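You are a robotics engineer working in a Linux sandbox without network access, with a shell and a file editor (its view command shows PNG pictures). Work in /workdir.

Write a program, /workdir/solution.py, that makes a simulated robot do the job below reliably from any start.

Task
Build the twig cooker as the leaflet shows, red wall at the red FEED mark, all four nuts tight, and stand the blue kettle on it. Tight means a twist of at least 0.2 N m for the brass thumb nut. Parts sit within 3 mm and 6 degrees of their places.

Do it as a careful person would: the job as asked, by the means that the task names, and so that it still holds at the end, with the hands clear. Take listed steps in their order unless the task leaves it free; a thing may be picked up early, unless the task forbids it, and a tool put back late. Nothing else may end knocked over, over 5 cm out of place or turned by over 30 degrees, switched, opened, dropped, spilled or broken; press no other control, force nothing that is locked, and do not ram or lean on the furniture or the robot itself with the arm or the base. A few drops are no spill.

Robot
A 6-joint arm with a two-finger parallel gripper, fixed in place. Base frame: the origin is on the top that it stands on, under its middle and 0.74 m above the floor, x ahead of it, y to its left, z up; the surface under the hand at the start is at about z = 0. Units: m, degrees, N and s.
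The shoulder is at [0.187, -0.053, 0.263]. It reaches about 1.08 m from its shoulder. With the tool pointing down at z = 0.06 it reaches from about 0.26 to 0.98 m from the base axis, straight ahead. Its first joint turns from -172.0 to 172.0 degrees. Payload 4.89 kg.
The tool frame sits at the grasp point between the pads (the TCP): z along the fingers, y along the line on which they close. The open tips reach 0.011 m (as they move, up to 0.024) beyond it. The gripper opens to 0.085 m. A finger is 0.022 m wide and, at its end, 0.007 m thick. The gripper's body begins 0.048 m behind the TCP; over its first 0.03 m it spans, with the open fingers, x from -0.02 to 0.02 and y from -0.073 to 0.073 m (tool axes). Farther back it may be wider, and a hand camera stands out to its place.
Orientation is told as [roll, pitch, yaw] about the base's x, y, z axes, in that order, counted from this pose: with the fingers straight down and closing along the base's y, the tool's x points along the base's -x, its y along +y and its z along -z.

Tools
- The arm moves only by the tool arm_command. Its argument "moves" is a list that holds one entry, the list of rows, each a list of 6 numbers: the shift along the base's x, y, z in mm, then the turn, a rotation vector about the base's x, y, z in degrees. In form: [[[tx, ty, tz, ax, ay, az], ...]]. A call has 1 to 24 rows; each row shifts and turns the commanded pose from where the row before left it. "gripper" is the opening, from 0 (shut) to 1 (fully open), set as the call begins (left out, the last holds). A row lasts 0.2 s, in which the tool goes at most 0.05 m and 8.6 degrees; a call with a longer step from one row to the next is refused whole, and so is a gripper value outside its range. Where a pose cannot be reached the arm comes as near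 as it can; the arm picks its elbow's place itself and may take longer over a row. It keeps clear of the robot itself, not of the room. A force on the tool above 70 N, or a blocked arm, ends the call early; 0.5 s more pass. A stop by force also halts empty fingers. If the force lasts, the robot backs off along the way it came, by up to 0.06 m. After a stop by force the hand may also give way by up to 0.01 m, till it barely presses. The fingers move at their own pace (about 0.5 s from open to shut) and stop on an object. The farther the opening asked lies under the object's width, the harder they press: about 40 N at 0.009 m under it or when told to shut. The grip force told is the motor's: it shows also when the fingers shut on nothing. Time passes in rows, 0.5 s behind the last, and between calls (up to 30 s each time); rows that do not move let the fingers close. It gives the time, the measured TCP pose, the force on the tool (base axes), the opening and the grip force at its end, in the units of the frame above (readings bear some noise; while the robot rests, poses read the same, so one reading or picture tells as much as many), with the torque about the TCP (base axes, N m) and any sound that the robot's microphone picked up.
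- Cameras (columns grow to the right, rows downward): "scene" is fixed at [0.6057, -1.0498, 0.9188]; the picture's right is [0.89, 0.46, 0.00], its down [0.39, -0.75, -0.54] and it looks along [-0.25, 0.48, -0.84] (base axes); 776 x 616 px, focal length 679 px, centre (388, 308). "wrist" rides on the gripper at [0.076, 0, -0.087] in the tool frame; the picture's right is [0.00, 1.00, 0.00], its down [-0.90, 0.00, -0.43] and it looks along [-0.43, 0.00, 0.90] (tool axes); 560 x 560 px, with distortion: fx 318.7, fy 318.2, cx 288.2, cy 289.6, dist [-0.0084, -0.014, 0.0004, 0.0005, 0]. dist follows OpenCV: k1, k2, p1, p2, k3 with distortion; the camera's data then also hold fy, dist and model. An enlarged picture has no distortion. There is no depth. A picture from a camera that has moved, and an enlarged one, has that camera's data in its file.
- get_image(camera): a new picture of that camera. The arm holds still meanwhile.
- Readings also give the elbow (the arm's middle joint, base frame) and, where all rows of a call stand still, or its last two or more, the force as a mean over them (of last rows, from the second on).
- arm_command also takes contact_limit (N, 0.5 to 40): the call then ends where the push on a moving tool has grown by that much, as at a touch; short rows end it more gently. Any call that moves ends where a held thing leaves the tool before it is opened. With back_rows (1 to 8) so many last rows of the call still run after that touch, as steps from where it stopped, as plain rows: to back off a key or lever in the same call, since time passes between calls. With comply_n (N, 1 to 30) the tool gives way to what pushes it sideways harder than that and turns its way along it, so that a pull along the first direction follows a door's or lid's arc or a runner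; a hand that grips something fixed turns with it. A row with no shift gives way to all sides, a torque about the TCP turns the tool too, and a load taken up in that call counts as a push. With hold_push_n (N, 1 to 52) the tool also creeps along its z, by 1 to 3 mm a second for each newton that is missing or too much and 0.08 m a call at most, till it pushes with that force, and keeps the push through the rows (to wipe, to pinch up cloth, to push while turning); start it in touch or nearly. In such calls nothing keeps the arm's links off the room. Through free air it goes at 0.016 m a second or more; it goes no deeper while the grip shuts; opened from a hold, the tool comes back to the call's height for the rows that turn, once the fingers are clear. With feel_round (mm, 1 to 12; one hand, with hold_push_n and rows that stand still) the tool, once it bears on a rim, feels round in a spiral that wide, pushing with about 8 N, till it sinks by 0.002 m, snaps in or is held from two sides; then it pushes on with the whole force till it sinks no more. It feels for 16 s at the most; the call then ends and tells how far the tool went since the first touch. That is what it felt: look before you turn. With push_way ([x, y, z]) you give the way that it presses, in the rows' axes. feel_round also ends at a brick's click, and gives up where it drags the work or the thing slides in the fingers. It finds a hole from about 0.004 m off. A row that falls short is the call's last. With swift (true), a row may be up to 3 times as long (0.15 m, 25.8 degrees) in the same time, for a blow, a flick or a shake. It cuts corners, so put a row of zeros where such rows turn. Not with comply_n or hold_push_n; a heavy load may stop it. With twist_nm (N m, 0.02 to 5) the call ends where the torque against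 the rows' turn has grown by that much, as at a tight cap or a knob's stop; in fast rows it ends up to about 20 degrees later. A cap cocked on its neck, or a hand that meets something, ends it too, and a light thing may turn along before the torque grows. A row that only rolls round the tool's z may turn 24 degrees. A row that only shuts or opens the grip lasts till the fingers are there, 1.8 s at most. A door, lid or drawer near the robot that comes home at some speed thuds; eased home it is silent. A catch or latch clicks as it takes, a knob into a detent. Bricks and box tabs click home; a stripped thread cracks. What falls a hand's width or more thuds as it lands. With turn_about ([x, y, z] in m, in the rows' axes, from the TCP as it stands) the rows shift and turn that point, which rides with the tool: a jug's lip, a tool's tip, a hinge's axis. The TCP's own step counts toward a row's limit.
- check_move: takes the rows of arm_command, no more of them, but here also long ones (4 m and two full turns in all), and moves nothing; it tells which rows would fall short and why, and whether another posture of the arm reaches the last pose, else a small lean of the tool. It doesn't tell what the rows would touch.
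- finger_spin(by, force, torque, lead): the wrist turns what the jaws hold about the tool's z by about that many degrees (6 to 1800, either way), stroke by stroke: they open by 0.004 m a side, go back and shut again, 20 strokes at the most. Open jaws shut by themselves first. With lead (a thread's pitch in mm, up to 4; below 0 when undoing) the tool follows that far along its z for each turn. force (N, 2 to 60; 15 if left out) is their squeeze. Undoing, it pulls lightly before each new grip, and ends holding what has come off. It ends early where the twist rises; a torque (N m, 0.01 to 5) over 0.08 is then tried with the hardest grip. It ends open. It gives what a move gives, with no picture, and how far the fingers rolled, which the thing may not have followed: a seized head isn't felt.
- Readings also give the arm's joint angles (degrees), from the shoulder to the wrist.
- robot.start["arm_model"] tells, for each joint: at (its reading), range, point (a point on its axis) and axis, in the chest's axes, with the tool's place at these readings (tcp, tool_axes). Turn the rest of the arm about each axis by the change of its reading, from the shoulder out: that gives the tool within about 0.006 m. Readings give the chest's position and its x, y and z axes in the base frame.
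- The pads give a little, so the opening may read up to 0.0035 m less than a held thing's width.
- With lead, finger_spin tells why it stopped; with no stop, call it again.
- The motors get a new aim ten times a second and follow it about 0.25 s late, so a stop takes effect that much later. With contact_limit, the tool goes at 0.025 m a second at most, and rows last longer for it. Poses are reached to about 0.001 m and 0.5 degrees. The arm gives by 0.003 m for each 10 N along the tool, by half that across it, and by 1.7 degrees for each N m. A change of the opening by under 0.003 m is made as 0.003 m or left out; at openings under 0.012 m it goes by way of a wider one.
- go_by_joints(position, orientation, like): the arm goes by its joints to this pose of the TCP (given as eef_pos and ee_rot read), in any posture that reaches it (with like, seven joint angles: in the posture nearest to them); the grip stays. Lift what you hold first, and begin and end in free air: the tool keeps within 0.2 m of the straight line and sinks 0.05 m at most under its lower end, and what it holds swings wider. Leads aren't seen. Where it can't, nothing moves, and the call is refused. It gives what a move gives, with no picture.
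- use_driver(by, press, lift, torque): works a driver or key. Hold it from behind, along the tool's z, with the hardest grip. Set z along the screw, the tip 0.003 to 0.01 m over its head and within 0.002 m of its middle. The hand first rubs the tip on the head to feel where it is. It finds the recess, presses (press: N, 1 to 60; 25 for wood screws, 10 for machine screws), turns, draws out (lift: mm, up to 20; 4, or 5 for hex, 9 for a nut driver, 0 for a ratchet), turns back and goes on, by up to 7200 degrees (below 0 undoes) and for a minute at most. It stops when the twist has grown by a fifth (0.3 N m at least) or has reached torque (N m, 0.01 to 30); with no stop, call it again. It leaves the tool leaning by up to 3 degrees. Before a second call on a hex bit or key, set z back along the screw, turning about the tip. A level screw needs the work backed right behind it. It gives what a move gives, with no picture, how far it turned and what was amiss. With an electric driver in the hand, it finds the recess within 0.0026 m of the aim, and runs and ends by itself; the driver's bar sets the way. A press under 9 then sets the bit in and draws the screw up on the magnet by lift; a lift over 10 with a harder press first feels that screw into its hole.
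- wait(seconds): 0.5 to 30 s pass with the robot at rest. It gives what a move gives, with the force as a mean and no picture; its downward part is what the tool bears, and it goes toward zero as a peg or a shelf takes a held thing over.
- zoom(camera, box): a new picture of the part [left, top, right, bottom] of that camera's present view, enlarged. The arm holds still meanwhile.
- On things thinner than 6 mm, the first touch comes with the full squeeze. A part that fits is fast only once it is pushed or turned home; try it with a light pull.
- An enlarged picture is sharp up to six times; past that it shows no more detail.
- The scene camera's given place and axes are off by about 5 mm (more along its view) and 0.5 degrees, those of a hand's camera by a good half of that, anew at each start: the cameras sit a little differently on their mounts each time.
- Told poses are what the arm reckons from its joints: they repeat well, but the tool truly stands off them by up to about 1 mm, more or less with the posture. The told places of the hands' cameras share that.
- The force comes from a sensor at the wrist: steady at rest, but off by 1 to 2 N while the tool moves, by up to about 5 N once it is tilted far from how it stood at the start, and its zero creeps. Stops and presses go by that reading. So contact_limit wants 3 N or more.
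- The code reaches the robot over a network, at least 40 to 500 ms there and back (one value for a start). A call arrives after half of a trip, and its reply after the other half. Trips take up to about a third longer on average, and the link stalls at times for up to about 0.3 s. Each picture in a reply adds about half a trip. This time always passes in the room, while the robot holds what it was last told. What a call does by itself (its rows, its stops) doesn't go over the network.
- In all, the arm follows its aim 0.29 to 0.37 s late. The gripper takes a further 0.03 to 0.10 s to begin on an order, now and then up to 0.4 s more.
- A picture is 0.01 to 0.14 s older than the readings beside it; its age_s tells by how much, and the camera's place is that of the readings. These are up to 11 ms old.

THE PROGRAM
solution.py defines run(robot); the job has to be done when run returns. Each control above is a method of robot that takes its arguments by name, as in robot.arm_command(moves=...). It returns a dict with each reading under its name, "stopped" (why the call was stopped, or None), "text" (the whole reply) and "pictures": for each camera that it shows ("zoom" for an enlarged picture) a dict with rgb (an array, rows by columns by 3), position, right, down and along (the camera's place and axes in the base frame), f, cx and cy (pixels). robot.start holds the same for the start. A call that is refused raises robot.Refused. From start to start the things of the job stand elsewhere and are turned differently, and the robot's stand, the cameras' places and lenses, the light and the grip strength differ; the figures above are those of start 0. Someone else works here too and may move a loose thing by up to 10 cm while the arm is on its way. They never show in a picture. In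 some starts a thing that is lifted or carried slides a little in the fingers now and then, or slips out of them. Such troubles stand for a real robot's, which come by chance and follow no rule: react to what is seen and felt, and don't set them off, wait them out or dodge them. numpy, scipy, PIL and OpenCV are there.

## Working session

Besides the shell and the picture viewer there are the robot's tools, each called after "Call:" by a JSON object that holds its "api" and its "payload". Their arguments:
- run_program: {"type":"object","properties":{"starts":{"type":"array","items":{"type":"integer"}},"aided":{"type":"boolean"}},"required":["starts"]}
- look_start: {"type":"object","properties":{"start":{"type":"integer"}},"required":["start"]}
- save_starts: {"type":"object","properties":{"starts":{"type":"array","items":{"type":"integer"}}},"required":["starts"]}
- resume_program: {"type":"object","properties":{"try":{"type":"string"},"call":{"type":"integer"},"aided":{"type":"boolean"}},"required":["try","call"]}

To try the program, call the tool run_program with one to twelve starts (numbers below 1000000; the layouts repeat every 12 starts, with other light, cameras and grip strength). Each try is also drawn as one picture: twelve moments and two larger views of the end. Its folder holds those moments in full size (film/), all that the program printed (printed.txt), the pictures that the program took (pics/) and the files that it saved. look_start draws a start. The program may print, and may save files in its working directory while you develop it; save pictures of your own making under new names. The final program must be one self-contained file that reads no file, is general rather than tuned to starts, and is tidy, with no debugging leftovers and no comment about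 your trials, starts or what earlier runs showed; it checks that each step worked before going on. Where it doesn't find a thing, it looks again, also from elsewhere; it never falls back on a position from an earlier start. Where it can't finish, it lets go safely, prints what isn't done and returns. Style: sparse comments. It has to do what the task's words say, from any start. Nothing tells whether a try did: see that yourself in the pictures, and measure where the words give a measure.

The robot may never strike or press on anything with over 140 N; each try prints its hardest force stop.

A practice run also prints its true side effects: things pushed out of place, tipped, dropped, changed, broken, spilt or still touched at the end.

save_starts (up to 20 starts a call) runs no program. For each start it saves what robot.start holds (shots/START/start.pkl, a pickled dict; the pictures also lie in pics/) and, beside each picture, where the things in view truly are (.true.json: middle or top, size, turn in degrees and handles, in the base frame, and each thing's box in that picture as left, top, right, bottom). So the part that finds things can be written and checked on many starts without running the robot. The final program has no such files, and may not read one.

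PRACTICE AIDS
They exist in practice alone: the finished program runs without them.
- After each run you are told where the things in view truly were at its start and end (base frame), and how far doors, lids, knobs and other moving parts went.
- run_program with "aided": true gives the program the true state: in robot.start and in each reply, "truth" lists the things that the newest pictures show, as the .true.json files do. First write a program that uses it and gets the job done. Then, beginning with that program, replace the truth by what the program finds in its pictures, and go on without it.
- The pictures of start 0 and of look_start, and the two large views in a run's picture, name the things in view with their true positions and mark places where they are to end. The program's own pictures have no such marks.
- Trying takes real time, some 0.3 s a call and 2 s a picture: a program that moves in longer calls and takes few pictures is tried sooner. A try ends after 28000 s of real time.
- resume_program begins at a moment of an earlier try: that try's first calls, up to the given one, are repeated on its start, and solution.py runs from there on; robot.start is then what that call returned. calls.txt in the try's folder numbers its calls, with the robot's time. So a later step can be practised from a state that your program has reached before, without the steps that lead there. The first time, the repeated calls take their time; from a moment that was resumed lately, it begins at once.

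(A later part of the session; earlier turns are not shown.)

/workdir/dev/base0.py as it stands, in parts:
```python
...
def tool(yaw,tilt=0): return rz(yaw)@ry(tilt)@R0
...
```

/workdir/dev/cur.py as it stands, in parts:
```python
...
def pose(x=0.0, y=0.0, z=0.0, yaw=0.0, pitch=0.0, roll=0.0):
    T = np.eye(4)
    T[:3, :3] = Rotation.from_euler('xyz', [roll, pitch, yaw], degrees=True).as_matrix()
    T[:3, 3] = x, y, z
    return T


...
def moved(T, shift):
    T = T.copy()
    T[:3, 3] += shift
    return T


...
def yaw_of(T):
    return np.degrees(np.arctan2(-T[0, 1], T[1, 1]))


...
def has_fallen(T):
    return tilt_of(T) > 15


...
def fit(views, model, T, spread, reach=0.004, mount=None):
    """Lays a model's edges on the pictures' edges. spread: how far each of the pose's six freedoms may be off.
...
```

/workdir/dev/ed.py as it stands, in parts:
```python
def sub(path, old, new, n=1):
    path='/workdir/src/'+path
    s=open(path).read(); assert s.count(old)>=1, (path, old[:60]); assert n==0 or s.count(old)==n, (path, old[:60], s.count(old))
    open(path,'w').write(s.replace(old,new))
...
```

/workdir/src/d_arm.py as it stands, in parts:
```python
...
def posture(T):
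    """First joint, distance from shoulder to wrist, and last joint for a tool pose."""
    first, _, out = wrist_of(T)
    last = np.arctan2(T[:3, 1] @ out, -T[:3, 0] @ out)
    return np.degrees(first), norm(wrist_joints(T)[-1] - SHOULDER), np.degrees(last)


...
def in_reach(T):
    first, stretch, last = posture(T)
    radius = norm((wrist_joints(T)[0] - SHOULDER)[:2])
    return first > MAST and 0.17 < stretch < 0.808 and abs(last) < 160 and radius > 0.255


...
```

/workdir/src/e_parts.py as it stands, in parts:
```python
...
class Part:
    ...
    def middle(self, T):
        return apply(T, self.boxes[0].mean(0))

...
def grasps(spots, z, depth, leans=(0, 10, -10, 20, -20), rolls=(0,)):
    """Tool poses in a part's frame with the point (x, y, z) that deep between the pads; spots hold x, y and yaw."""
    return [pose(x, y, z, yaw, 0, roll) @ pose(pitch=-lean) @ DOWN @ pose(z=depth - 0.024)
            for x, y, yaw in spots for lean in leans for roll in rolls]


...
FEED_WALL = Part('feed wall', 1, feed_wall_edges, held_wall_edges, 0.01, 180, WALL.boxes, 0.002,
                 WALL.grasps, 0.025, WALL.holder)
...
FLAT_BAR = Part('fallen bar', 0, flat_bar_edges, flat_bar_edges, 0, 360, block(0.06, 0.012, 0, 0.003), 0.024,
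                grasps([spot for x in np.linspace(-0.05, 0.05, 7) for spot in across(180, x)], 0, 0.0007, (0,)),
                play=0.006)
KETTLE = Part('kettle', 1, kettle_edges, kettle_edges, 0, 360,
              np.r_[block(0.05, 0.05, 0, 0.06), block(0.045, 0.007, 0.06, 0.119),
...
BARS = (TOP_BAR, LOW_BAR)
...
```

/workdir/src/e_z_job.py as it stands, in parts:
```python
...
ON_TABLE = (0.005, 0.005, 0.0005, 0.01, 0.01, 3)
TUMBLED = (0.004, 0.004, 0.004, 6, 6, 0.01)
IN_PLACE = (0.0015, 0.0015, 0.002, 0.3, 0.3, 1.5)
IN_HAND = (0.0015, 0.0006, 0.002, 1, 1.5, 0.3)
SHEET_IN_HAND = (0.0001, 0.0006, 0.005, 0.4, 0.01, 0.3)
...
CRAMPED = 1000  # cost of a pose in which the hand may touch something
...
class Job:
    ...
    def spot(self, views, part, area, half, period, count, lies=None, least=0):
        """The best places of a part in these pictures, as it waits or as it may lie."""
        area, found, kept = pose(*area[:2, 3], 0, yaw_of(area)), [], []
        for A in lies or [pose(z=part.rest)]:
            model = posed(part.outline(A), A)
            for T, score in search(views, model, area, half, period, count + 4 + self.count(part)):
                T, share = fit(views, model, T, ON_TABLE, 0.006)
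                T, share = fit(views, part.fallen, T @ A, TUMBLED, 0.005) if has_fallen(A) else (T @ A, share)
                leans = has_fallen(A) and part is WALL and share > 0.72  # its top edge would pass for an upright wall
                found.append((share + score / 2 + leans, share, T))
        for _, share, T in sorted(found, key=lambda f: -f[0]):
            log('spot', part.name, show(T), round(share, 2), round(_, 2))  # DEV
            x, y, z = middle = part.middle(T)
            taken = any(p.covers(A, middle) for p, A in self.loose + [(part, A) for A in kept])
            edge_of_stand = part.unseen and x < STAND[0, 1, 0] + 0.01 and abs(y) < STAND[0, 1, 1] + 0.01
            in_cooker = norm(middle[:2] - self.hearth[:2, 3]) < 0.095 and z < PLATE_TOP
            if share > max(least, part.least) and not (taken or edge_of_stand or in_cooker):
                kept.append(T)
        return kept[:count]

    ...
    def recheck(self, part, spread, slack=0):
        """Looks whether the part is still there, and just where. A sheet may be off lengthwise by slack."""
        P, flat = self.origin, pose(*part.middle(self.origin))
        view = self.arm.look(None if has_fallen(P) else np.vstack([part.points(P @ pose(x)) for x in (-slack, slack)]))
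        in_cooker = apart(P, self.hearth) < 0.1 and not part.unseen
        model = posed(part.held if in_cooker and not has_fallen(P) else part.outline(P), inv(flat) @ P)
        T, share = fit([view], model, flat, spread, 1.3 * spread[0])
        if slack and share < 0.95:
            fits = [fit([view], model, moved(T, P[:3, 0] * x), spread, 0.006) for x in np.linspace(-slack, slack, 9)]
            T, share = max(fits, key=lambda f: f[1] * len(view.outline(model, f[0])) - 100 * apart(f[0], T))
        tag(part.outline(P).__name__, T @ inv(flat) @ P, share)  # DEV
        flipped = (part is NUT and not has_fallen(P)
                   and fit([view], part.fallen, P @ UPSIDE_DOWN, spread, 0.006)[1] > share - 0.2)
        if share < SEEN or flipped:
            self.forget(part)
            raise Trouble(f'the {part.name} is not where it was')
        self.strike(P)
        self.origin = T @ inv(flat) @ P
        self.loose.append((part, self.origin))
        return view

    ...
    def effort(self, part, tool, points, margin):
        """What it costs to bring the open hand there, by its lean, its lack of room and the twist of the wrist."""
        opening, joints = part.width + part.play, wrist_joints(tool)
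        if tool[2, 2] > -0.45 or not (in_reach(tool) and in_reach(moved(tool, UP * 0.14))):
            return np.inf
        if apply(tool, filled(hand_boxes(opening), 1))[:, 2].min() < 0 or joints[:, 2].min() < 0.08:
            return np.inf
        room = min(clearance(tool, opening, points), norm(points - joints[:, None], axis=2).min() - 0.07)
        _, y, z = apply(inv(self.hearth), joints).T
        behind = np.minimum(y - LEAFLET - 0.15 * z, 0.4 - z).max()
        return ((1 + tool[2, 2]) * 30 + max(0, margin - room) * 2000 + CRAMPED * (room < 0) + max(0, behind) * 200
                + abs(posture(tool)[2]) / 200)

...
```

```bash
cd /workdir && cat src/c_vision.py src/c_search.py src/dev.py; cat dev/main.py mk.py mkfinal.py; cat dev/h_bar.py dev/h_slip.py; ls runs | tail -30
```

```text
class View:
    """A picture with its camera's pose, and with the things that hide part of it."""

    def __init__(self, picture, mount=np.eye(4)):
        rgb = picture['rgb']
        self.f, self.centre = picture['f'], np.array([picture['cx'], picture['cy']]) - 0.5
        if picture.get('dist') is not None:
            K = np.array([[self.f, 0, self.centre[0]], [0, self.f, self.centre[1]], [0, 0, 1]])
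            told = K * [1, 1, 1]
            told[1, 1] = picture.get('fy', self.f)
            rgb = cv2.undistort(rgb, told, np.array(picture['dist'], float), None, K)
        self.rgb = rgb.astype(np.float32)
        u, _, vt = np.linalg.svd(np.c_[picture['right'], picture['down'], picture['along']])
        self.told = np.eye(4)
        self.told[:3, :3], self.told[:3, 3] = u @ vt, picture['position']
        self.camera, self.blinds = self.told @ mount, []

    def past(self, T, boxes):
        view = copy.copy(self)
        view.blinds = self.blinds + [(inv(T), boxes)]
        return view

    def project(self, points, camera=None):
        camera = self.camera if camera is None else camera
        q = (points - camera[:3, 3]) @ camera[:3, :3]
        return q[..., :2] / np.maximum(q[..., 2:], 1e-3) * self.f + self.centre

    def sample(self, uv):
        uv = uv.astype(np.float32)
        return cv2.remap(self.rgb, uv[..., 0], uv[..., 1], cv2.INTER_LINEAR, borderMode=cv2.BORDER_REPLICATE)

    def sees(self, points):
        uv = self.project(points)
        seen = ((uv > 4) & (uv < np.array(self.rgb.shape[1::-1]) - 5)).all(-1)
        for back, boxes in self.blinds:
            seen &= ~hidden(apply(back, points), apply(back, self.camera[:3, 3]), boxes)
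        return seen

    def outline(self, model, T):
        edges = model(apply(inv(T), self.camera[:3, 3]))
        return edges[self.sees(apply(T, edges[:, :3]))]

    def match(self, edges, T, reach, steps):
        """For each piece of edge: the best step in the picture, its normal and weight, how far it was sought, and
        a millimetre in pixels. It is sought within reach, and no farther than the steps of the pose would move it."""
        points = apply(T, edges[:, :3])
        millimetre = self.f / 1000 / norm(points - self.camera[:3, 3], axis=1)
        uv, run, out = (self.project(apply(T, edges[:, :3] + d)) for d in (0, edges[:, 3:6] / 2, edges[:, 6:9] * 1e-4))
        run -= uv
        normal = run[:, ::-1] * (1, -1) / (norm(run, axis=1, keepdims=True) + 1e-9)
        normal *= np.sign(((out - uv) * normal).sum(1, keepdims=True))
        stepped = np.array([self.project(apply(T @ nudge(step), edges[:, :3])) for step in np.diag(steps)])
        play = norm(((stepped - uv) * normal).sum(2), axis=0)
        near = np.maximum(np.minimum(reach * 1000 * millimetre, play), 2)
        across, along = np.arange(-int(near.max()) - 5, int(near.max()) + 5.1, 0.5), np.linspace(-0.8, 0.8, 7)
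        grid = uv[:, None, None] + across[:, None] * normal[:, None, None] + along[:, None, None] * run[:, None, None]
        profile = self.sample(grid.reshape(len(uv), -1, 2)).reshape(len(uv), len(along), -1, 3).mean(1)
        slope = -2 * gaussian_filter1d(profile, 1.8, axis=1, order=1)
        step = np.where(edges[:, 9:].any(1)[:, None], (slope * edges[:, None, 9:]).sum(2), norm(slope, axis=2) * 0.7)
        peak = (step[:, 1:-1] >= step[:, :-2]) & (step[:, 1:-1] > step[:, 2:])
        j = (peak * step[:, 1:-1].clip(0) ** 0.5 * np.exp(-(across[1:-1] / near[:, None]) ** 2)).argmax(1) + 1
        a, b, c = (step[np.arange(len(j)), j + k] for k in (-1, 0, 1))
        shift = across[j] + np.clip((a - c) / np.minimum(a - 2 * b + c, -1e-6) / 4, -0.5, 0.5)
        return uv + normal * shift[:, None], normal, np.clip((b - 1) / 3, 0, 1), near, millimetre


def fit(views, model, T, spread, reach=0.004, mount=None):
    """Lays a model's edges on the pictures' edges. spread: how far each of the pose's six freedoms may be off.

    Gives the pose and the share of the outline that was met; with mount, also fits the camera's mount.
    """
    spread = np.r_[spread[:3], np.radians(spread[3:])]
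    if mount is not None:
        spread = np.r_[spread, 0.003, 0.003, 0.005, 0.006, 0.006, 0.006]
    x, share = np.zeros(len(spread)), 0.0

    def misses(x):
        at, fix = T @ nudge(x * spread), None if mount is None else mount @ nudge((x * spread)[6:])
        gaps = [(view.project(apply(at, points), None if fix is None else view.told @ fix) - uv) * normal
                for view, points, uv, normal, *_ in found]
        return np.vstack(gaps).sum(1)

    for k in (1, 1, 0.6, 0.35, 0.2, 0.1, 0.1):
        at, found = T @ nudge(x * spread), []
        for view in views:
            edges = view.outline(model, at)
            if len(edges):
                found.append((view, edges[:, :3], *view.match(edges, at, reach * k, spread[:6] * 2.5 * k)))
        if sum(len(f[1]) for f in found) < 8:
            return (T, 0.0) if mount is None else (T, 0.0, mount)
        weight, near, millimetre = (np.concatenate([f[i] for f in found]) for i in (4, 5, 6))
        for _ in range(3):
            r = misses(x)
            J = np.array([(misses(x + d) - r) / 1e-3 for d in np.eye(len(x)) * 1e-3]).T
            w = weight / ((near / 3) ** 2 + r ** 2)
            x -= np.linalg.solve(J.T * w @ J + np.eye(len(x)), J.T * w @ r + x)
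        share = np.mean((abs(misses(x)) < np.maximum(1.5, 0.2 * millimetre)) & (weight > 0.2))
        if mount is not None:
            for view in views:
                view.camera = view.told @ mount @ nudge((x * spread)[6:])
    at = T @ nudge(x * spread)
    return (at, share) if mount is None else (at, share, mount @ nudge((x * spread)[6:]))


def search(views, model, area, half, period, count):
    """The upright poses where the model's outline, seen from above, best meets the pictures' edges.

    They lie within half (x, y) of the pose area, and their yaws span period degrees.
    """
    edges = model(np.array([0, 0.001, 10.0]))
    edges = edges[edges[:, 9:].any(1)]
    size = norm(edges[:, :2], axis=1).max()
    cell = np.clip(size / 36, 0.0015, 0.004)
    pad, (nx, ny) = int(size / cell) + 2, (2 * int(h / cell) + 1 for h in half)
    xs, ys = ((np.arange(n + 2 * pad) - n // 2 - pad) * cell for n in (nx, ny))

    @cache
    def slopes(z, hue):
        grid = apply(area, np.dstack(np.broadcast_arrays(xs, ys[:, None], z)))
        layers, eyes = [], np.zeros(grid.shape[:2], np.float32)
        for view in views:
            seen = cv2.resize(view.sees(grid[::6, ::6]).astype(np.float32), eyes.shape[::-1]) > 0.99
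            if seen.any():
                box = tuple(slice(i.min(), i.max() + 1) for i in np.nonzero(seen))
                top = cv2.GaussianBlur(view.sample(view.project(grid[box])) @ np.float32(hue), (0, 0), 0.7)
                gx, gy = (cv2.Sobel(top, -1, *d, scale=-0.125) for d in ((1, 0), (0, 1)))
                strength = np.hypot(gx, gy) + 1e-6
                layers.append((box, gx / strength, gy / strength, np.clip(strength / 5 - 0.2, 0, 1) * seen[box]))
                eyes += seen
        return layers, 255 / np.maximum(eyes, 1)

    @cache
    def response(z, hue, way):
        layers, scale = slopes(z, hue)
        total, c, s = np.zeros_like(scale), float(np.cos(way * np.pi / 8)), float(np.sin(way * np.pi / 8))
        for box, gx, gy, strength in layers:
            total[box] += cv2.dilate(np.clip((gx * c + gy * s) * 5 - 3.8, 0, 1) * strength, np.ones((2, 2)))
        return (total * scale).astype(np.uint16)

    best, yaws = np.zeros((ny, nx), np.uint16), np.zeros((ny, nx), np.float32)
    for yaw in np.arange(-period / 2, period / 2, min(10, np.degrees(1.5 * cell / size))):
        score = np.zeros((ny, nx), np.uint16)
        for edge in turned(edges, pose(yaw=yaw)):
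            j, i = np.rint(edge[:2] / cell + 0.5).astype(int) + pad
            out = np.cross(edge[3:6], UP)
            out *= np.sign(out @ edge[6:9])
            way = round(np.arctan2(out[1], out[0]) * 8 / np.pi) % 16
            score += response(round(edge[2], 3), tuple(edge[9:]), way)[i:i + ny, j:j + nx]
        yaws[score > best] = yaw
        best = np.maximum(best, score)
    found = []
    for _ in range(count):
        i, j = np.unravel_index(best.argmax(), best.shape)
        found.append((area @ pose(xs[j + pad], ys[i + pad], 0, yaws[i, j]), best[i, j] / 255 / len(edges)))
        cv2.circle(best, (int(j), int(i)), int(min(size, 0.02) / cell) + 2, 0, -1)
    return found


import pickle, os, base64, warnings
warnings.simplefilter('ignore')
np.set_printoptions(precision=4, suppress=True, linewidth=200, legacy='1.25')
SHOTS = []
CALLS = [0, 0.0]
LOG = []


def log(*a):
    LOG.append(f'[{CALLS[0]} {CALLS[1]:.0f}s] ' + ' '.join(str(x) for x in a))


def show(T):
    return f'({T[0,3]*1000:.2f} {T[1,3]*1000:.2f} {T[2,3]*1000:.2f} | ' + ' '.join(f'{v:.2f}' for v in Rotation.from_matrix(T[:3, :3]).as_euler('xyz', degrees=True)) + ')'


def keep(picture, arm):
    d = {k: v for k, v in picture.items() if k != 'rgb'}
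    SHOTS.append(dict(picture=d, mount=arm.mount, tool=arm.at, width=arm.width, call=CALLS[0], fits=[], jpg=cv2.imencode('.jpg', picture['rgb'], [cv2.IMWRITE_JPEG_QUALITY, 96, cv2.IMWRITE_JPEG_SAMPLING_FACTOR, 0x111111])[1]))


TRUTH = []
HALF = dict(post=0.05, pan=0.012, grate=0.0135, wall=0.0495, plate=0.0093, nut=0.009, bar=0.012, kettle=0.06)


def tag(name, T, share=None, note=''):
    for key, half in HALF.items():
        things = [t for t in TRUTH if key in t['name'] and key in name]
        if things:
            c = apply(T, (0.0105 * (key == 'kettle'), 0, half))
            t = min(things, key=lambda t: norm(t['centre'] - c))
            note += f" TRUE {((t['centre'] - c) * 1000).round(1)} tilt {t['tilt']}"
    log('fit', name, show(T), share if share is None else round(share, 2), 'shot', len(SHOTS) - 1, note)
    if SHOTS:
        SHOTS[-1]['fits'].append((name, T, share))


class Counted:
    def __init__(self, robot):
        self._r = robot
        self.start, self.Refused = robot.start, robot.Refused

    def __getattr__(self, name):
        def call(**k):
            CALLS[0] += 1
            r = getattr(self._r, name)(**k)
            CALLS[1] = r.get('time_s', CALLS[1])
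            if r.get('truth') is not None and r.get('pictures'):
                t = r['truth']
                if not TRUTH: log('truth format', str(t)[:300])
                if isinstance(t, dict): t = t.get('things') or [x for v in t.values() for x in (v['things'] if isinstance(v, dict) else v)]
                TRUTH[:] = [x for x in t if 'centre' in x and 'tilt' in x]
            extra = [l for l in r['text'].split('\n') if l.split(':')[0] not in KNOWN]
            if extra and name not in ('zoom', 'get_image', 'check_move'):
                log('   >>', name, ' | '.join(extra)[:600])
            return r
        return call


KNOWN = {'time_s', 'eef_pos', 'ee_rot', 'wrist_force', 'torque', 'grip_width', 'gripper_force', 'joint angles', 'elbow', 'chest position', 'chest axes', "joints allow a turn about the tool's z of"}
STATES = {}


def checkpoint(job, k):
    log('CHECKPOINT', k)
    STATES[k] = pickle.dumps(dict(call=CALLS[0], mount=job.arm.mount, hearth=job.hearth, rack=job.rack, seen=[(p.name, T) for p, T in job.seen], loose=[(p.name, T) for p, T in job.loose], built=[(p.name, T) for p, T in job.built]))


def dump():
    pickle.dump(SHOTS, open('shots.pkl', 'wb'))
    pickle.dump(STATES, open('states.pkl', 'wb'))
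    open('log.txt', 'w').write('\n'.join(LOG) + '\n')


def run(robot):
    import traceback
    robot = Counted(robot)
    try:
        job = Job(robot)
        first = 0
        if RESUME:
            first, s = RESUME[0], pickle.loads(base64.b64decode(RESUME[1]))
            by = {p.name: p for p in PARTS}
            CALLS[0], job.arm.mount, job.hearth = s['call'], s['mount'], s['hearth']
            job.rack = s.get('rack')
            job.seen = [(by[n], T) for n, T in s.get('seen', [])]
            job.loose, job.built = ([(by[n], T) for n, T in s[k]] for k in ('loose', 'built'))
        else:
            job.arm.rise(0.38)
            job.persist(job.measure_hearth)
        HACK(job)
        for k in range(first, LAST):
            checkpoint(job, k)
            job.persist(job.install, *STEPS[k])
        checkpoint(job, LAST)
        AFTER(job)
    except Exception:
        log(traceback.format_exc())
        print(traceback.format_exc()[-120:])
    try:
        job.withdraw()
        job.arm.look()
        log('END', show(job.hearth), [(t['name'], t['centre'], t['yaw'], t['tilt']) for t in TRUTH])
    except Exception:
        log(traceback.format_exc())
    dump()


def HACK(job):
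    pass


def AFTER(job):
    pass


"""mk.py LAST [RUN K]: development build; HACK=name adds dev/h_name.py"""
import sys,glob,pickle,base64,os
src=''.join(open(f).read() for f in ['src/a_geo.py','src/dev.py','src/b_models.py','src/c_vision.py','src/c_search.py','src/d_arm.py']+sorted(glob.glob('src/e_*.py')))
open('dev/cur.py','w').write(src)
if len(sys.argv)>1:
    res=None
    if len(sys.argv)>2:
        run=glob.glob(f'runs/{sys.argv[2]}*')[0]; k=int(sys.argv[3]); b=pickle.load(open(run+'/states.pkl','rb'))[k]
        res=(k,base64.b64encode(b).decode()); print(run,'call',pickle.loads(b)['call'])
    hack=open(f"dev/h_{os.environ['HACK']}.py").read() if 'HACK' in os.environ else ''
    open('solution.py','w').write(src+f'RESUME, LAST = {res!r}, {sys.argv[1]}\n'+open('dev/main.py').read()+hack)
"""Clean build of solution.py from src/."""
import re
parts=[]
for name in 'a_geo b_models c_vision c_search d_arm e_parts e_z_job z_run'.split():
    parts.append(''.join(l for l in open(f'src/{name}.py') if not l.rstrip().endswith('# DEV')).strip('\n'))
open('solution.py','w').write('\n\n\n'.join(parts)+'\n')
def HACK(job):
    arm, real = job.arm, job.aim
    drops = {LOW_BAR.name: MODES[0], TOP_BAR.name: MODES[1]}

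    def aim(entry):
        mode = drops.pop(job.part.name, None)
        if mode is not None:
            x = job.origin[:3, 0] * np.sign(job.origin[:3, 0] @ (job.hearth - job.origin)[:3, 3])
            y = job.origin[:3, 1] * np.sign(job.origin[:3, 1] @ (job.hearth - job.origin)[:3, 3])
            arm.shift(UP * mode[2], 0.01)
            arm.shift(x * mode[0] + y * mode[1], 0.01)
            arm.send([np.r_[0, 0, 0, x * mode[3]]] * 3)
            arm.grip(0.02)
            arm.grip(0)
            log('DROPPED', job.part.name)
        return real(entry)
    job.aim = aim
def HACK(job):
    arm, real = job.arm, job.aim
    rng = np.random.default_rng(int(abs(job.robot.start['eef_pos'][0]) * 1e5))
    todo = {11 + int(rng.integers(0, 4)), 15, 16}

    def aim(entry):
        k, part = len(job.built), job.part
        if k in todo:
            todo.remove(k)
            T = job.tool_for(entry + 0.03 + part.unseen)
            top, opening = job.safe_height(T), (part.width + 0.005) / 0.085
            if rng.random() < (0.75 if part is NUT else 0.4):
                arm.shift(UP * rng.uniform(0, 0.05), 0.03)
                if part is not NUT:
                    arm.shift(job.origin[:3, 1] * rng.uniform(-0.012, 0.012), 0.01)
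                arm.shift(UP * (top - arm.at[2, 3]), 0.03, gripper=opening)
                how = 'rise'
            else:
                arm.go(raised(arm.at, top))
                rows = arm.rows_to(raised(T, top), 0.035)
                n = int(rng.integers(0, 3))
                if n:
                    arm.send(rows[:n])
                arm.send(rows[n:n + 5], gripper=opening)
                how = f'carry {n}'
            arm.grip(0)
            raise Trouble(f'DROP {how}')
        return real(entry)
    job.aim = aim
034_start410
034_start414
034_start419
035_start504
035_start505
035_start506
035_start507
035_start508
035_start509
035_start510
035_start511
035_start512
035_start513
035_start515
036_start408
037_start408
038_start206
039_start206
040_start540
040_start541
040_start542
040_start543
040_start544
040_start545
040_start546
040_start547
040_start548
040_start549
040_start550
040_start551
```

```bash
cd /workdir && cat src/b_models.py; cat dev/lg.py dev/ov.py dev/fb.py
```

```text
# Outlines. A row is a piece of edge: middle, run, outward direction, and the colour mix that is
# greater inside than outside (all zero: any contrast). They depend on the eye's place in the part's frame.

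GREY, STEEL, RED, BRASS, BLUE, LIGHT, ANY = np.array(
    [(-0.7, 0, 0.7), (0, 0, 1), (0.45, -0.9, 0.45), (0, 0.7, -0.7), (-0.5, 0, 0.5), (0.8, 0.8, 0.4), (0, 0, 0)])
ROD, ROD_TOP, FLOOR, POST_TOP, PLATE_TOP, NUT_TOP = 0.065, 0.129, 0.012, 0.112, 0.1145, 0.1325
RODS = [(-ROD, ROD), (ROD, ROD), (ROD, -ROD), (-ROD, -ROD)]


def line(a, b, out, hue, n):
    a, b = np.array(a, float), np.array(b, float)
    return np.c_[a + np.outer((np.arange(n) + 0.5) / n, b - a), np.tile(np.r_[(b - a) / n, out, hue], (n, 1))]


def ring(x, y, z, r, hue, n):
    a = (np.arange(n) + 0.5) * 2 * np.pi / n
    out = np.c_[np.cos(a), np.sin(a), 0 * a]
    return np.c_[out * r + (x, y, z), np.cross(UP, out) * 2 * np.pi * r / n, out, np.tile(hue, (n, 1))]


def rectangle(y, z, hx, hy, hue, nx, ny, part=0.9):
    sides = [line((-hx * part, y + s * hy, z), (hx * part, y + s * hy, z), (0, s, 0), hue, nx) for s in (1, -1)]
    ends = [line((s * hx, y - hy * part, z), (s * hx, y + hy * part, z), (s, 0, 0), hue, ny) for s in (1, -1)]
    return np.vstack(sides + ends)


def tube(a, b, r, hue, n, eye):
    a, b = np.array(a, float), np.array(b, float)
    out = np.cross(b - a, eye - a)
    out /= norm(out)
    return np.vstack([line(a + s * r * out, b + s * r * out, s * out, hue, n) for s in (1, -1)])


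def facing(edges, eye):
    return ((eye - edges[:, :3]) * edges[:, 6:9]).sum(1) > 0


def lowered(edges, which, z):
    edges[which, 2] = z
    return edges


def turned(edges, T):
    return np.c_[apply(T, edges[:, :3]), edges[:, 3:6] @ T[:3, :3].T, edges[:, 6:9] @ T[:3, :3].T, edges[:, 9:]]


def posed(model, T):
    return lambda eye: turned(model(apply(inv(T), eye)), T)


def silhouette(solids, hue, eye):
    """The common outline of convex solids, each given by its corners."""
    axes = np.linalg.svd([solids[0].mean(0) - eye])[2]

    def flat(points):
        q = (points - eye) @ axes.T
        return q[:, 1:] / q[:, :1]

    hulls, edges = [ConvexHull(flat(corners)) for corners in solids], []
    for corners, hull in zip(solids, hulls):
        for a, b in corners[hull.simplices]:
            out = np.cross(b - a, a - eye)
            out *= np.sign(out @ (a - corners.mean(0))) / norm(out)
            edges.append(line(a, b, out, hue, int(norm(b - a) / 0.004) + 1))
    edges = np.vstack(edges)
    depths = [(flat(edges[:, :3]) @ hull.equations[:, :2].T + hull.equations[:, 2]).max(1) for hull in hulls]
    return edges[np.min(depths, axis=0) > -1e-9]


def base_edges(eye):
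    label = rectangle(-0.0931, FLOOR, 0.0452, 0.01315, RED, 20, 6)
    base = rectangle(-0.011, 0.01, 0.0881, 0.0991, GREY, 12, 12)
    return np.vstack([label, lowered(base, facing(base, eye), 0.005)])


def rod_edges(eye):
    edges = []
    for x, y in RODS:
        top = ring(x, y, 0.1287, 0.0021, STEEL, 12)
        far = (eye - (x, y, 0)) @ top[:, 6:9].T < -0.03
        edges += [tube((x, y, 0.119), (x, y, 0.127), 0.003, STEEL, 4, eye), top[far]]
    return np.vstack(edges)


def hearth_edges(eye):
    return np.vstack([base_edges(eye), rod_edges(eye)])


def post_top():
    side = np.vstack([line((0.01, s * 0.0026, 0.1), (0.01, s * 0.009, 0.1), (1, 0, 0), STEEL, 2) for s in (1, -1)]
                     + [line((0.00325, -0.0025, 0.1), (0.00325, 0.0025, 0.1), (1, 0, 0), -STEEL, 2)])
    return np.vstack([turned(side, pose(yaw=a)) for a in (0, 90, 180, 270)])


def post_face(eye):
    face = [line((0.01, y, 0.002), (0.01, y, 0.098), (0, np.sign(y), 0), ANY, n)
            for y, n in ((-0.01, 16), (0.01, 16), (-0.0016, 8), (0.0016, 8))]
    face += [line((0.01, s * 0.0024, z), (0.01, s * 0.0092, z), (0, 0, 1), ANY, 4) for s in (1, -1) for z in (0, 0.1)]
    return turned(np.vstack(face), pose(yaw=90 * round(np.arctan2(eye[1], eye[0]) * 2 / np.pi)))


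def post_edges(eye):
    return post_top() if eye[2] > 0.12 else post_face(eye)


def held_post_edges(eye):
    return np.vstack([post_face(eye), post_top()]) if eye[2] > 0.135 else post_face(eye)


def fallen_post_edges(eye):
    """A post with a side up."""
    strips = [rectangle(y, 0.01, 0.05, 0.0042, STEEL, 12, 2) for y in (-0.0058, 0.0058)]
    return turned(np.vstack(strips), pose(z=0.05, pitch=90))


def pan_edges(eye):
    rim = ring(0, 0, 0.024, 0.0577, GREY, 48)
    return lowered(rim, facing(rim, eye), 0)


def pan_rim_edges(eye):
    return np.vstack([ring(0, 0, 0.024, 0.0577, ANY, 32), ring(0, 0, 0.024, 0.0547, -LIGHT, 40)])


def grate_edges(eye):
    holes = [ring(r * np.cos(a), r * np.sin(a), 0.009, 0.0042, -STEEL, 4)
             for n, r in ((14, 0.041), (8, 0.026)) for a in np.arange(n) * 2 * np.pi / n]
    return np.vstack([ring(0, 0, 0.009, 0.058, STEEL, 48)] + holes)


def sheet_edges(eye, hx, hy, top):
    """A sheet seen edge-on."""
    edges = [line((-hx * 0.9, s * hy, top), (hx * 0.9, s * hy, top), (0, s, 0), ANY, 20) for s in (1, -1)]
    if abs(eye[0]) > hx + 0.004:
        end = np.sign(eye[0]) * hx
        edges += [line((end, s * hy, 0), (end, s * hy, top), (0, s, 0), ANY, int(top / 0.02)) for s in (1, -1)]
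    return np.vstack(edges)


def held_wall_edges(eye):
    return sheet_edges(eye, 0.0582, 0.00105, 0.099)


def held_bar_edges(eye):
    return sheet_edges(eye, 0.06, 0.0015, 0.024)


def wall_edges(eye):
    return rectangle(0, 0.099, 0.0582, 0.00105, STEEL, 20, 2)


def feed_wall_edges(eye):
    top = rectangle(0, 0.099, 0.0582, 0.00105, RED, 20, 2)
    if abs(eye[1]) < 0.1 * eye[2]:
        return lowered(top, facing(top, eye) & (top[:, 7] != 0), 0)
    ends = [line((s * 0.0582, 0, 0.03), (s * 0.0582, 0, 0.096), (s, 0, 0), RED, 8) for s in (1, -1)]
    return np.vstack([top[top[:, 7] * eye[1] < 0], *ends])


def fallen_wall_edges(eye):
    ends = [line((s * 0.0582, 0, 0.005), (s * 0.0582, 0, 0.094), (s, 0, 0), GREY, 10) for s in (1, -1)]
    return np.vstack([line((-0.052, 0, 0), (0.052, 0, 0), (0, 0, -1), GREY, 12),
                      line((-0.052, 0, 0.0995), (0.052, 0, 0.0995), (0, 0, 1), STEEL, 12), *ends])


def plate_edges(eye):
    rim, flue = rectangle(0, 0.0022, 0.0781, 0.0781, GREY, 14, 14), ring(0, 0, 0, 0.0417, -GREY, 36)
    return np.vstack([lowered(rim, facing(rim, eye), 0), lowered(flue, facing(flue, eye), 0.019)])


def near_plate_edges(eye):
    rim, flue = rectangle(0, 0.0025, 0.078, 0.078, GREY, 14, 14), ring(0, 0, 0.0186, 0.04196, -LIGHT, 32)
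    flue[facing(flue, eye), 9:] = ANY
    return np.vstack([lowered(rim, facing(rim, eye), 0), flue, ring(0, 0, 0.0186, 0.04585, LIGHT, 32)]
                     + [ring(x, y, 0.0025, 0.00376, ANY, 6) for x, y in RODS])


def closed_edges(eye):
    """The cooker with its top plate on, in the hearth's frame."""
    return turned(near_plate_edges(eye - UP * POST_TOP)[:-24], pose(z=POST_TOP))


def nut_edges(eye):
    rim = ring(0, 0, 0.018, 0.01196, BRASS, 24)
    return np.vstack([rim[(rim[:, 6:9] @ eye < 0.06 * eye[2])], ring(0, 0, 0.018, 0.00333, -BRASS, 12)])


def fallen_nut_edges(eye):
    head = np.vstack([ring(0, 0, z, 0.0124, ANY, 20)[:, :3] for z in (0.008, 0.0174)])
    neck = np.vstack([ring(0, 0, z, 0.006, ANY, 20)[:, :3] for z in (0, 0.008)])
    edges, slant = [silhouette([head, neck], BRASS, eye)], (eye[2] - 0.009) / norm(eye)
    if abs(slant) > 0.4:
        edges.append(ring(0, 0, 0.018, 0.00333, -BRASS, 10) if slant > 0 else ring(0, 0, 0, 0.0041, -BRASS, 10))
    return np.vstack(edges)


def screwed_edges(eye):
    """The cooker with its nuts on, in the hearth's frame."""
    return np.vstack([turned(nut_edges(eye - (x, y, PLATE_TOP)), pose(x, y, PLATE_TOP)) for x, y in RODS])


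def bar_edges(eye):
    return rectangle(0, 0.024, 0.06, 0.0015, STEEL, 20, 2)


def flat_bar_edges(eye):
    return rectangle(0, 0.003, 0.06, 0.012, STEEL, 20, 5)


def notch(view, T, y, z):
    """How clearly a bar shows a gap in the middle of its length, along the line at y and z."""
    x = np.linspace(-0.009, 0.009, 37)
    shade = view.sample(view.project(apply(T, np.c_[x, 0 * x + y, 0 * x + z]))[None])[0].sum(1)
    even = np.linspace(shade[:5].mean(), shade[-5:].mean(), len(x))
    log('notch', (shade / even)[::2].round(1))  # DEV
    return np.sort(abs(shade / even - 1))[-4]


def kettle_edges(eye):
    body = ring(0, 0, 0.043, 0.0525, BLUE, 40)
    body[facing(body, eye), 9:] = ANY
    lid = ring(0, 0, 0.0643, 0.031, ANY, 20 if norm(eye) < 0.35 else 1)
    body = np.vstack([lowered(body, facing(body, eye), 0), lid])
    return np.vstack([body[~hidden(body[:, :3], eye, block(0.04, 0.008, 0.105, 0.119))],
                      tube((-0.021, 0, 0.112), (0.021, 0, 0.112), 0.0069, -STEEL, 8, eye),
                      tube((0.057, 0, 0.041), (0.067, 0, 0.055), 0.0055, BLUE, 4, eye)])


"""lg.py RUN step[-step] [-s]: compact log of steps"""
import sys,re,glob
run=(glob.glob(f'/workdir/runs/{sys.argv[1]}') or glob.glob(f'/workdir/runs/{sys.argv[1]}*'))[0]
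a,*b=sys.argv[2].split(':'); a=int(a); b=int(b[0]) if b else a
k=-1
for l in open(run+'/log.txt'):
    m=re.search(r'CHECKPOINT (\d+)',l)
    if m: k=int(m.group(1))
    if not a<=k<=b: continue
    if 'mean force' in l and len(l)<75: continue
    if ('] send' in l and '-s' not in sys.argv and 'stop None' in l) or '>> arm_command stopped' in l or ('] spot' in l and '-p' not in sys.argv): continue
    l=re.sub(r'(\d+\.\d\d\d\d)\d+',r'\1',l.rstrip())
    if '] fit' in l and ('in hand' in l or 'placed' in l or 'hearth' in l): l=re.sub(r'\([^)]*\) ','',l,count=1)
    if '] send' in l and '-s' not in sys.argv: l=re.sub(r' w [\d.]+ stop.*',' STOP',l) if 'force on the tool changed' in l else l
    print(l[:int(sys.argv[-1]) if sys.argv[-1].isdigit() and len(sys.argv)>3 else 200])
import sys,glob,pickle,importlib.util,numpy as np,cv2
def lib(path='/workdir/dev/cur.py'):
    sp=importlib.util.spec_from_file_location('s',path); m=importlib.util.module_from_spec(sp); sys.modules['s']=m; sp.loader.exec_module(m); return m
def folder(run):
    return (glob.glob(f'/workdir/runs/{run}') or glob.glob(f'/workdir/runs/{run}*'))[0]
def shots(run):
    run=folder(run)
    D=pickle.load(open(run+'/shots.pkl','rb'))
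    if 'jpg' not in D[0]:
        for d,f in zip(D,[f for f in sorted(glob.glob(run+'/pics/*.png')) if not f.split('/')[-1].startswith('000')]): d['file']=f
    return D
def view(S,d,mount=None):
    rgb=cv2.imdecode(d['jpg'],1) if 'jpg' in d else cv2.imread(d['file'])[...,::-1].copy()
    return S.View(dict(d['picture'],rgb=rgb),d['mount'] if mount is None else mount).past(d['tool'],S.hand_boxes(d['width'])[:-2])
def draw(S,v,fits,gain=1.3,sc=1,text=''):
    im=cv2.resize(np.clip(v.rgb*gain,0,255).astype(np.uint8),None,fx=sc,fy=sc,interpolation=cv2.INTER_CUBIC)
    for model,T in fits:
        E=v.outline(model,T)
        if not len(E): continue
        E=S.turned(E,T)
        for a,b in zip(v.project(E[:,:3]-E[:,3:6]*.2),v.project(E[:,:3]+E[:,3:6]*.2)):
            cv2.line(im,tuple(map(int,(a+.5)*sc*16-8)),tuple(map(int,(b+.5)*sc*16-8)),(0,255,0),1,cv2.LINE_AA,4)
    cv2.putText(im,text,(4,16),0,.5,(255,255,0),1,cv2.LINE_AA)
    return im[...,::-1]
def sheet(ims,out='/workdir/v/a.png',cols=3):
    h=max(i.shape[0] for i in ims); w=max(i.shape[1] for i in ims)
    ims=[np.pad(i,((0,h-i.shape[0]),(0,w-i.shape[1]),(0,0))) for i in ims]
    cols=min(cols,len(ims))
    while len(ims)%cols: ims.append(ims[0]*0)
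    cv2.imwrite(out,np.vstack([np.hstack(ims[i:i+cols]) for i in range(0,len(ims),cols)]))
if __name__=='__main__':
    S=lib(); ims=[]; args=[a for a in sys.argv[1:] if a!='-n']; n=sum(a.isdigit() and not a.startswith('0') or a=='0' for a in args[1:])
    for k in args:
        if '_' in k or (len(k)==3 and k[0]=='0'): D=shots(k); continue
        d=D[int(k)]; v=view(S,d)
        f=[(getattr(S,m if m.endswith('_edges') else m+'_edges'),T) for m,T,_ in d['fits'] if hasattr(S,m+'_edges') or hasattr(S,m)]
        ims.append(draw(S,v,[] if '-n' in sys.argv else f,text=k+' '+' '.join(f'{m} {s if s is None else round(s,2)}' for m,_,s in d['fits']),sc=1 if n<=6 else .75))
    sheet(ims,cols=3 if len(ims)<=6 else 4)
import sys; sys.path.insert(0,'/workdir/dev')
from ov import *
S=lib()
part=S.LOW_BAR
for run,call,true in (('040_start545',662,(0.53,-0.08,0.015)),('040_start548',671,(0.364,-0.672,0.026)),('040_start550',601,(0.424,-0.584,0.009)),('040_start547',691,(0.456,-0.674,0.016)),('040_start542',698,(0.279,-0.48,0.016)),('040_start551',613,(0.425,-0.73,0.016))):
    D=shots(run); ks=[k for k,d in enumerate(D) if d['call']<=call]
    n=ks[-1]
    for name,kk in (('examine',ks[-3:]),('survey',list(range(n+1,n+5)))):
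        if kk[-1]>=len(D): continue
        views=[view(S,D[k]) for k in kk]
        out=[]
        for spread in ((.004,.004,.004,6,6,.01),(.004,.004,.004,6,6,6)):
            best=[]
            for A in part.lies[:3]:
                model=S.posed(part.outline(A),A)
                for T,score in S.search(views,model,S.pose(true[0]+.02,true[1]-.02),(.07,.07),360,3):
                    T,sh=S.fit(views,model,T,S.ON_TABLE,.006)
                    T,sh=S.fit(views,part.fallen,T@A,spread,.005)
                    best.append((sh+score/2,sh,score,T))
            _,sh,score,T=max(best,key=lambda b:b[0])
            out.append(f'{sh:.2f} sc {score:.2f} off {((part.middle(T)-true)*1000).round(1)} tilt {S.tilt_of(T):.0f} slope {np.degrees(np.arcsin(T[2,0])):.0f}')
        print(run[4:],name,' | '.join(out))
```

```bash
cd /workdir && cp -r src src_pre8 && cat > /tmp/edit.py <<'EOF'
import sys; sys.path.insert(0,'/workdir/dev')
from ed import *
sub('d_arm.py', "abs(last) < 160 and radius", "abs(last) < 169 and radius")
sub('e_z_job.py', """        return ((1 + tool[2, 2]) * 30 + max(0, margin - room) * 2000 + CRAMPED * (room < 0) + max(0, behind) * 200
                + abs(posture(tool)[2]) / 200)""",
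"""        twist = abs(posture(tool)[2])
        return ((1 + tool[2, 2]) * 30 + max(0, margin - room) * 2000 + CRAMPED * (room < 0) + max(0, behind) * 200
                + twist / 200 + 100 * (twist > 160))""")
sub('e_z_job.py', "TUMBLED = (0.004, 0.004, 0.004, 6, 6, 0.01)\n", "TUMBLED = (0.004, 0.004, 0.004, 6, 6, 0.01)\nASKEW = (0.004, 0.004, 0.004, 6, 6, 6)\n")
sub('e_z_job.py', """        area, found, kept = pose(*area[:2, 3], 0, yaw_of(area)), [], []
""", """        area, found, kept = pose(*area[:2, 3], 0, yaw_of(area)), [], []
        spread = ASKEW if part in BARS else TUMBLED
""")
sub('e_z_job.py', "T @ A, TUMBLED, 0.005) if has_fallen(A)", "T @ A, spread, 0.005) if has_fallen(A)")
sub('e_z_job.py', """        P, flat = self.origin, pose(*part.middle(self.origin))
""", """        P, flat, lean = self.origin, pose(*part.middle(self.origin), yaw_of(self.origin)), int(part is FEED_WALL)
""")
sub('e_z_job.py', """        T, share = fit([view], model, flat, spread, 1.3 * spread[0])
        if slack and share < 0.95:
            fits = [fit([view], model, moved(T, P[:3, 0] * x), spread, 0.006) for x in np.linspace(-slack, slack, 9)]
""", """        spread = np.add(spread, (0, 0, 0, lean, 0, 0))
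        T, share = fit([view], model, flat, spread, 1.3 * spread[0])
        if (slack or lean) and share < 0.95:
            starts = [T @ pose(x, roll=roll) for x in set(np.linspace(-slack, slack, 9)) for roll in {0, lean, -lean}]
            fits = [fit([view], model, A, spread, 0.006) for A in starts]
""")
sub('e_parts.py', """                play=0.006)
""", """                fallen=flat_bar_edges, play=0.006)
PRESSED_BAR = replace(FLAT_BAR, width=0, play=0, grasps=grasps(
    [(x, y, yaw) for x in (0, 0.02, -0.02) for y in (0, 0.004, -0.004) for yaw in (90, -90)], 0.003, 0, (0,)))
""")
EOF
python /tmp/edit.py && python mk.py && for s in 544 549 546 545 548 550; do echo == $s; python dev/lg.py 040_start$s 15:17 170 | grep -v "^\[.*notch" | grep -E "DROP|truth|plan|TROUBLE|NOTE" | head -8 | cut -c1-330; done
```

```text
== 544
[616 1156s] TROUBLE DROP carry 2
[619 1159s] truth [('pot bar', [0.397, -0.681, 0.023], 87.0, 1), ('pot bar', [0.37, -0.726, 0.022], 85.0, 180)]
[620 1159s] NOTE second look
[622 1162s] NOTE second look
[624 1165s] NOTE second look
[626 1166s] truth [('pot bar', [0.397, -0.681, 0.023], 87.0, 1), ('pot bar', [0.37, -0.726, 0.022], 85.0, 180)]
[668 1240s] TROUBLE DROP carry 2
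[671 1242s] truth [('pot bar', [0.297, -0.69, 0.012], 89.0, 90)]
== 549
[619 1176s] TROUBLE DROP carry 1
[622 1178s] truth [('pot bar', [0.417, -0.741, 0.012], 82.0, 90), ('pot bar', [0.394, -0.741, 0.022], 83.0, 180)]
[632 1198s] plan fallen bar 1050.14 (33.33 0.00 23.30 | 180.00 0.00 -0.00) (0.00 -68.00 132.50 | 0.00 0.00 0.00)
[638 1211s] TROUBLE the arm did not get to [ 0.412 -0.775  0.033]: stopped in row 6: the force on the tool changed by as much as was asked; the commanded pose now lies on
[640 1215s] truth [('pot bar', [0.417, -0.741, 0.012], 82.0, 90), ('pot bar', [0.394, -0.741, 0.022], 83.0, 180)]
[650 1236s] plan fallen bar 1050.02 (16.67 0.00 23.30 | 180.00 0.00 -0.00) (0.00 -68.00 132.50 | 0.00 0.00 0.00)
[657 1255s] TROUBLE the arm did not get to [ 0.415 -0.758  0.033]: stopped in row 6: the force on the tool changed by as much as was asked; the commanded pose now lies on
[659 1258s] truth [('pot bar', [0.417, -0.741, 0.012], 82.0, 90), ('pot bar', [0.394, -0.741, 0.022], 83.0, 180)]
== 546
[574 1147s] TROUBLE the arm did not get to [ 0.499 -0.729  0.209]: stopped in row 5: the held thing left the tool; the commanded pose is now the measured one
[577 1150s] truth [('pot bar', [0.472, -0.738, 0.012], 93.0, 90), ('pot bar', [0.448, -0.735, 0.022], 98.0, 180)]
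[587 1170s] TROUBLE the fallen bar is out of reach
[589 1171s] truth [('pot bar', [0.472, -0.738, 0.012], 93.0, 90), ('pot bar', [0.448, -0.735, 0.022], 98.0, 180)]
[599 1191s] TROUBLE the fallen bar is out of reach
[601 1192s] truth [('pot bar', [0.472, -0.738, 0.012], 93.0, 90), ('pot bar', [0.448, -0.735, 0.022], 98.0, 180)]
[611 1212s] TROUBLE the fallen bar is out of reach
[613 1213s] truth [('pot bar', [0.472, -0.738, 0.012], 93.0, 90), ('pot bar', [0.448, -0.735, 0.022], 98.0, 180)]
== 545
[575 1165s] TROUBLE DROP rise
[578 1167s] truth [('pot bar', [0.54, -0.159, 0.002], 38.0, 90), ('pot bar', [0.473, -0.089, 0.022], 44.0, 180)]
[588 1188s] plan fallen bar 36.15 (50.00 0.00 23.30 | 180.00 0.00 180.00) (0.00 -68.00 132.50 | 0.00 0.00 0.00)
[607 1228s] truth [('pot bar', [0.582, 0.105, 0.134], 41.0, 90), ('pot bar', [0.473, -0.089, 0.022], 44.0, 180)]
[652 1312s] TROUBLE DROP carry 1
[655 1315s] truth [('pot bar', [0.53, -0.08, 0.015], 31.0, 108)]
[695 1389s] truth [('pot bar', [0.53, -0.08, 0.015], 31.0, 108)]
[732 1458s] TROUBLE the arm did not get to [0.595 0.459 0.046]: stopped in row 8: the force on the tool changed by as much as was asked; the commanded pose now lies on th
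== 548
[583 1175s] TROUBLE DROP carry 2
[586 1178s] truth [('pot bar', [0.445, -0.689, 0.012], 105.0, 90), ('pot bar', [0.43, -0.736, 0.022], 100.0, 180)]
[596 1199s] plan fallen bar 15.27 (-50.00 0.00 23.30 | 180.00 0.00 180.00) (0.00 -68.00 132.50 | 0.00 0.00 0.00)
[614 1238s] truth [('pot bar', [0.353, -0.529, 0.134], -103.0, 90), ('pot bar', [0.43, -0.736, 0.022], 100.0, 180)]
[661 1325s] TROUBLE DROP carry 2
[664 1327s] truth [('pot bar', [0.364, -0.672, 0.026], 126.0, 95)]
[762 1530s] truth [('pot bar', [0.364, -0.672, 0.026], 126.0, 95)]
[852 1715s] truth [('pot bar', [0.364, -0.672, 0.026], 126.0, 95)]
== 550
[591 1174s] TROUBLE DROP carry 0
[594 1176s] truth [('pot bar', [0.424, -0.584, 0.009], -53.0, 96), ('pot bar', [0.41, -0.721, 0.022], 103.0, 180)]
[714 1401s] truth [('pot bar', [0.424, -0.584, 0.009], -53.0, 96), ('pot bar', [0.41, -0.721, 0.022], 103.0, 180)]
[822 1604s] truth [('pot bar', [0.424, -0.584, 0.009], -53.0, 96), ('pot bar', [0.41, -0.721, 0.022], 103.0, 180)]
[930 1811s] truth [('pot bar', [0.424, -0.584, 0.009], -53.0, 96), ('pot bar', [0.41, -0.721, 0.022], 103.0, 180)]
[1038 2021s] truth [('pot bar', [0.424, -0.584, 0.009], -53.0, 96), ('pot bar', [0.41, -0.721, 0.022], 103.0, 180)]
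[1146 2231s] truth [('pot bar', [0.424, -0.584, 0.009], -53.0, 96), ('pot bar', [0.41, -0.721, 0.022], 103.0, 180)]
[1254 2437s] truth [('pot bar', [0.424, -0.584, 0.009], -53.0, 96), ('pot bar', [0.41, -0.721, 0.022], 103.0, 180)]
```

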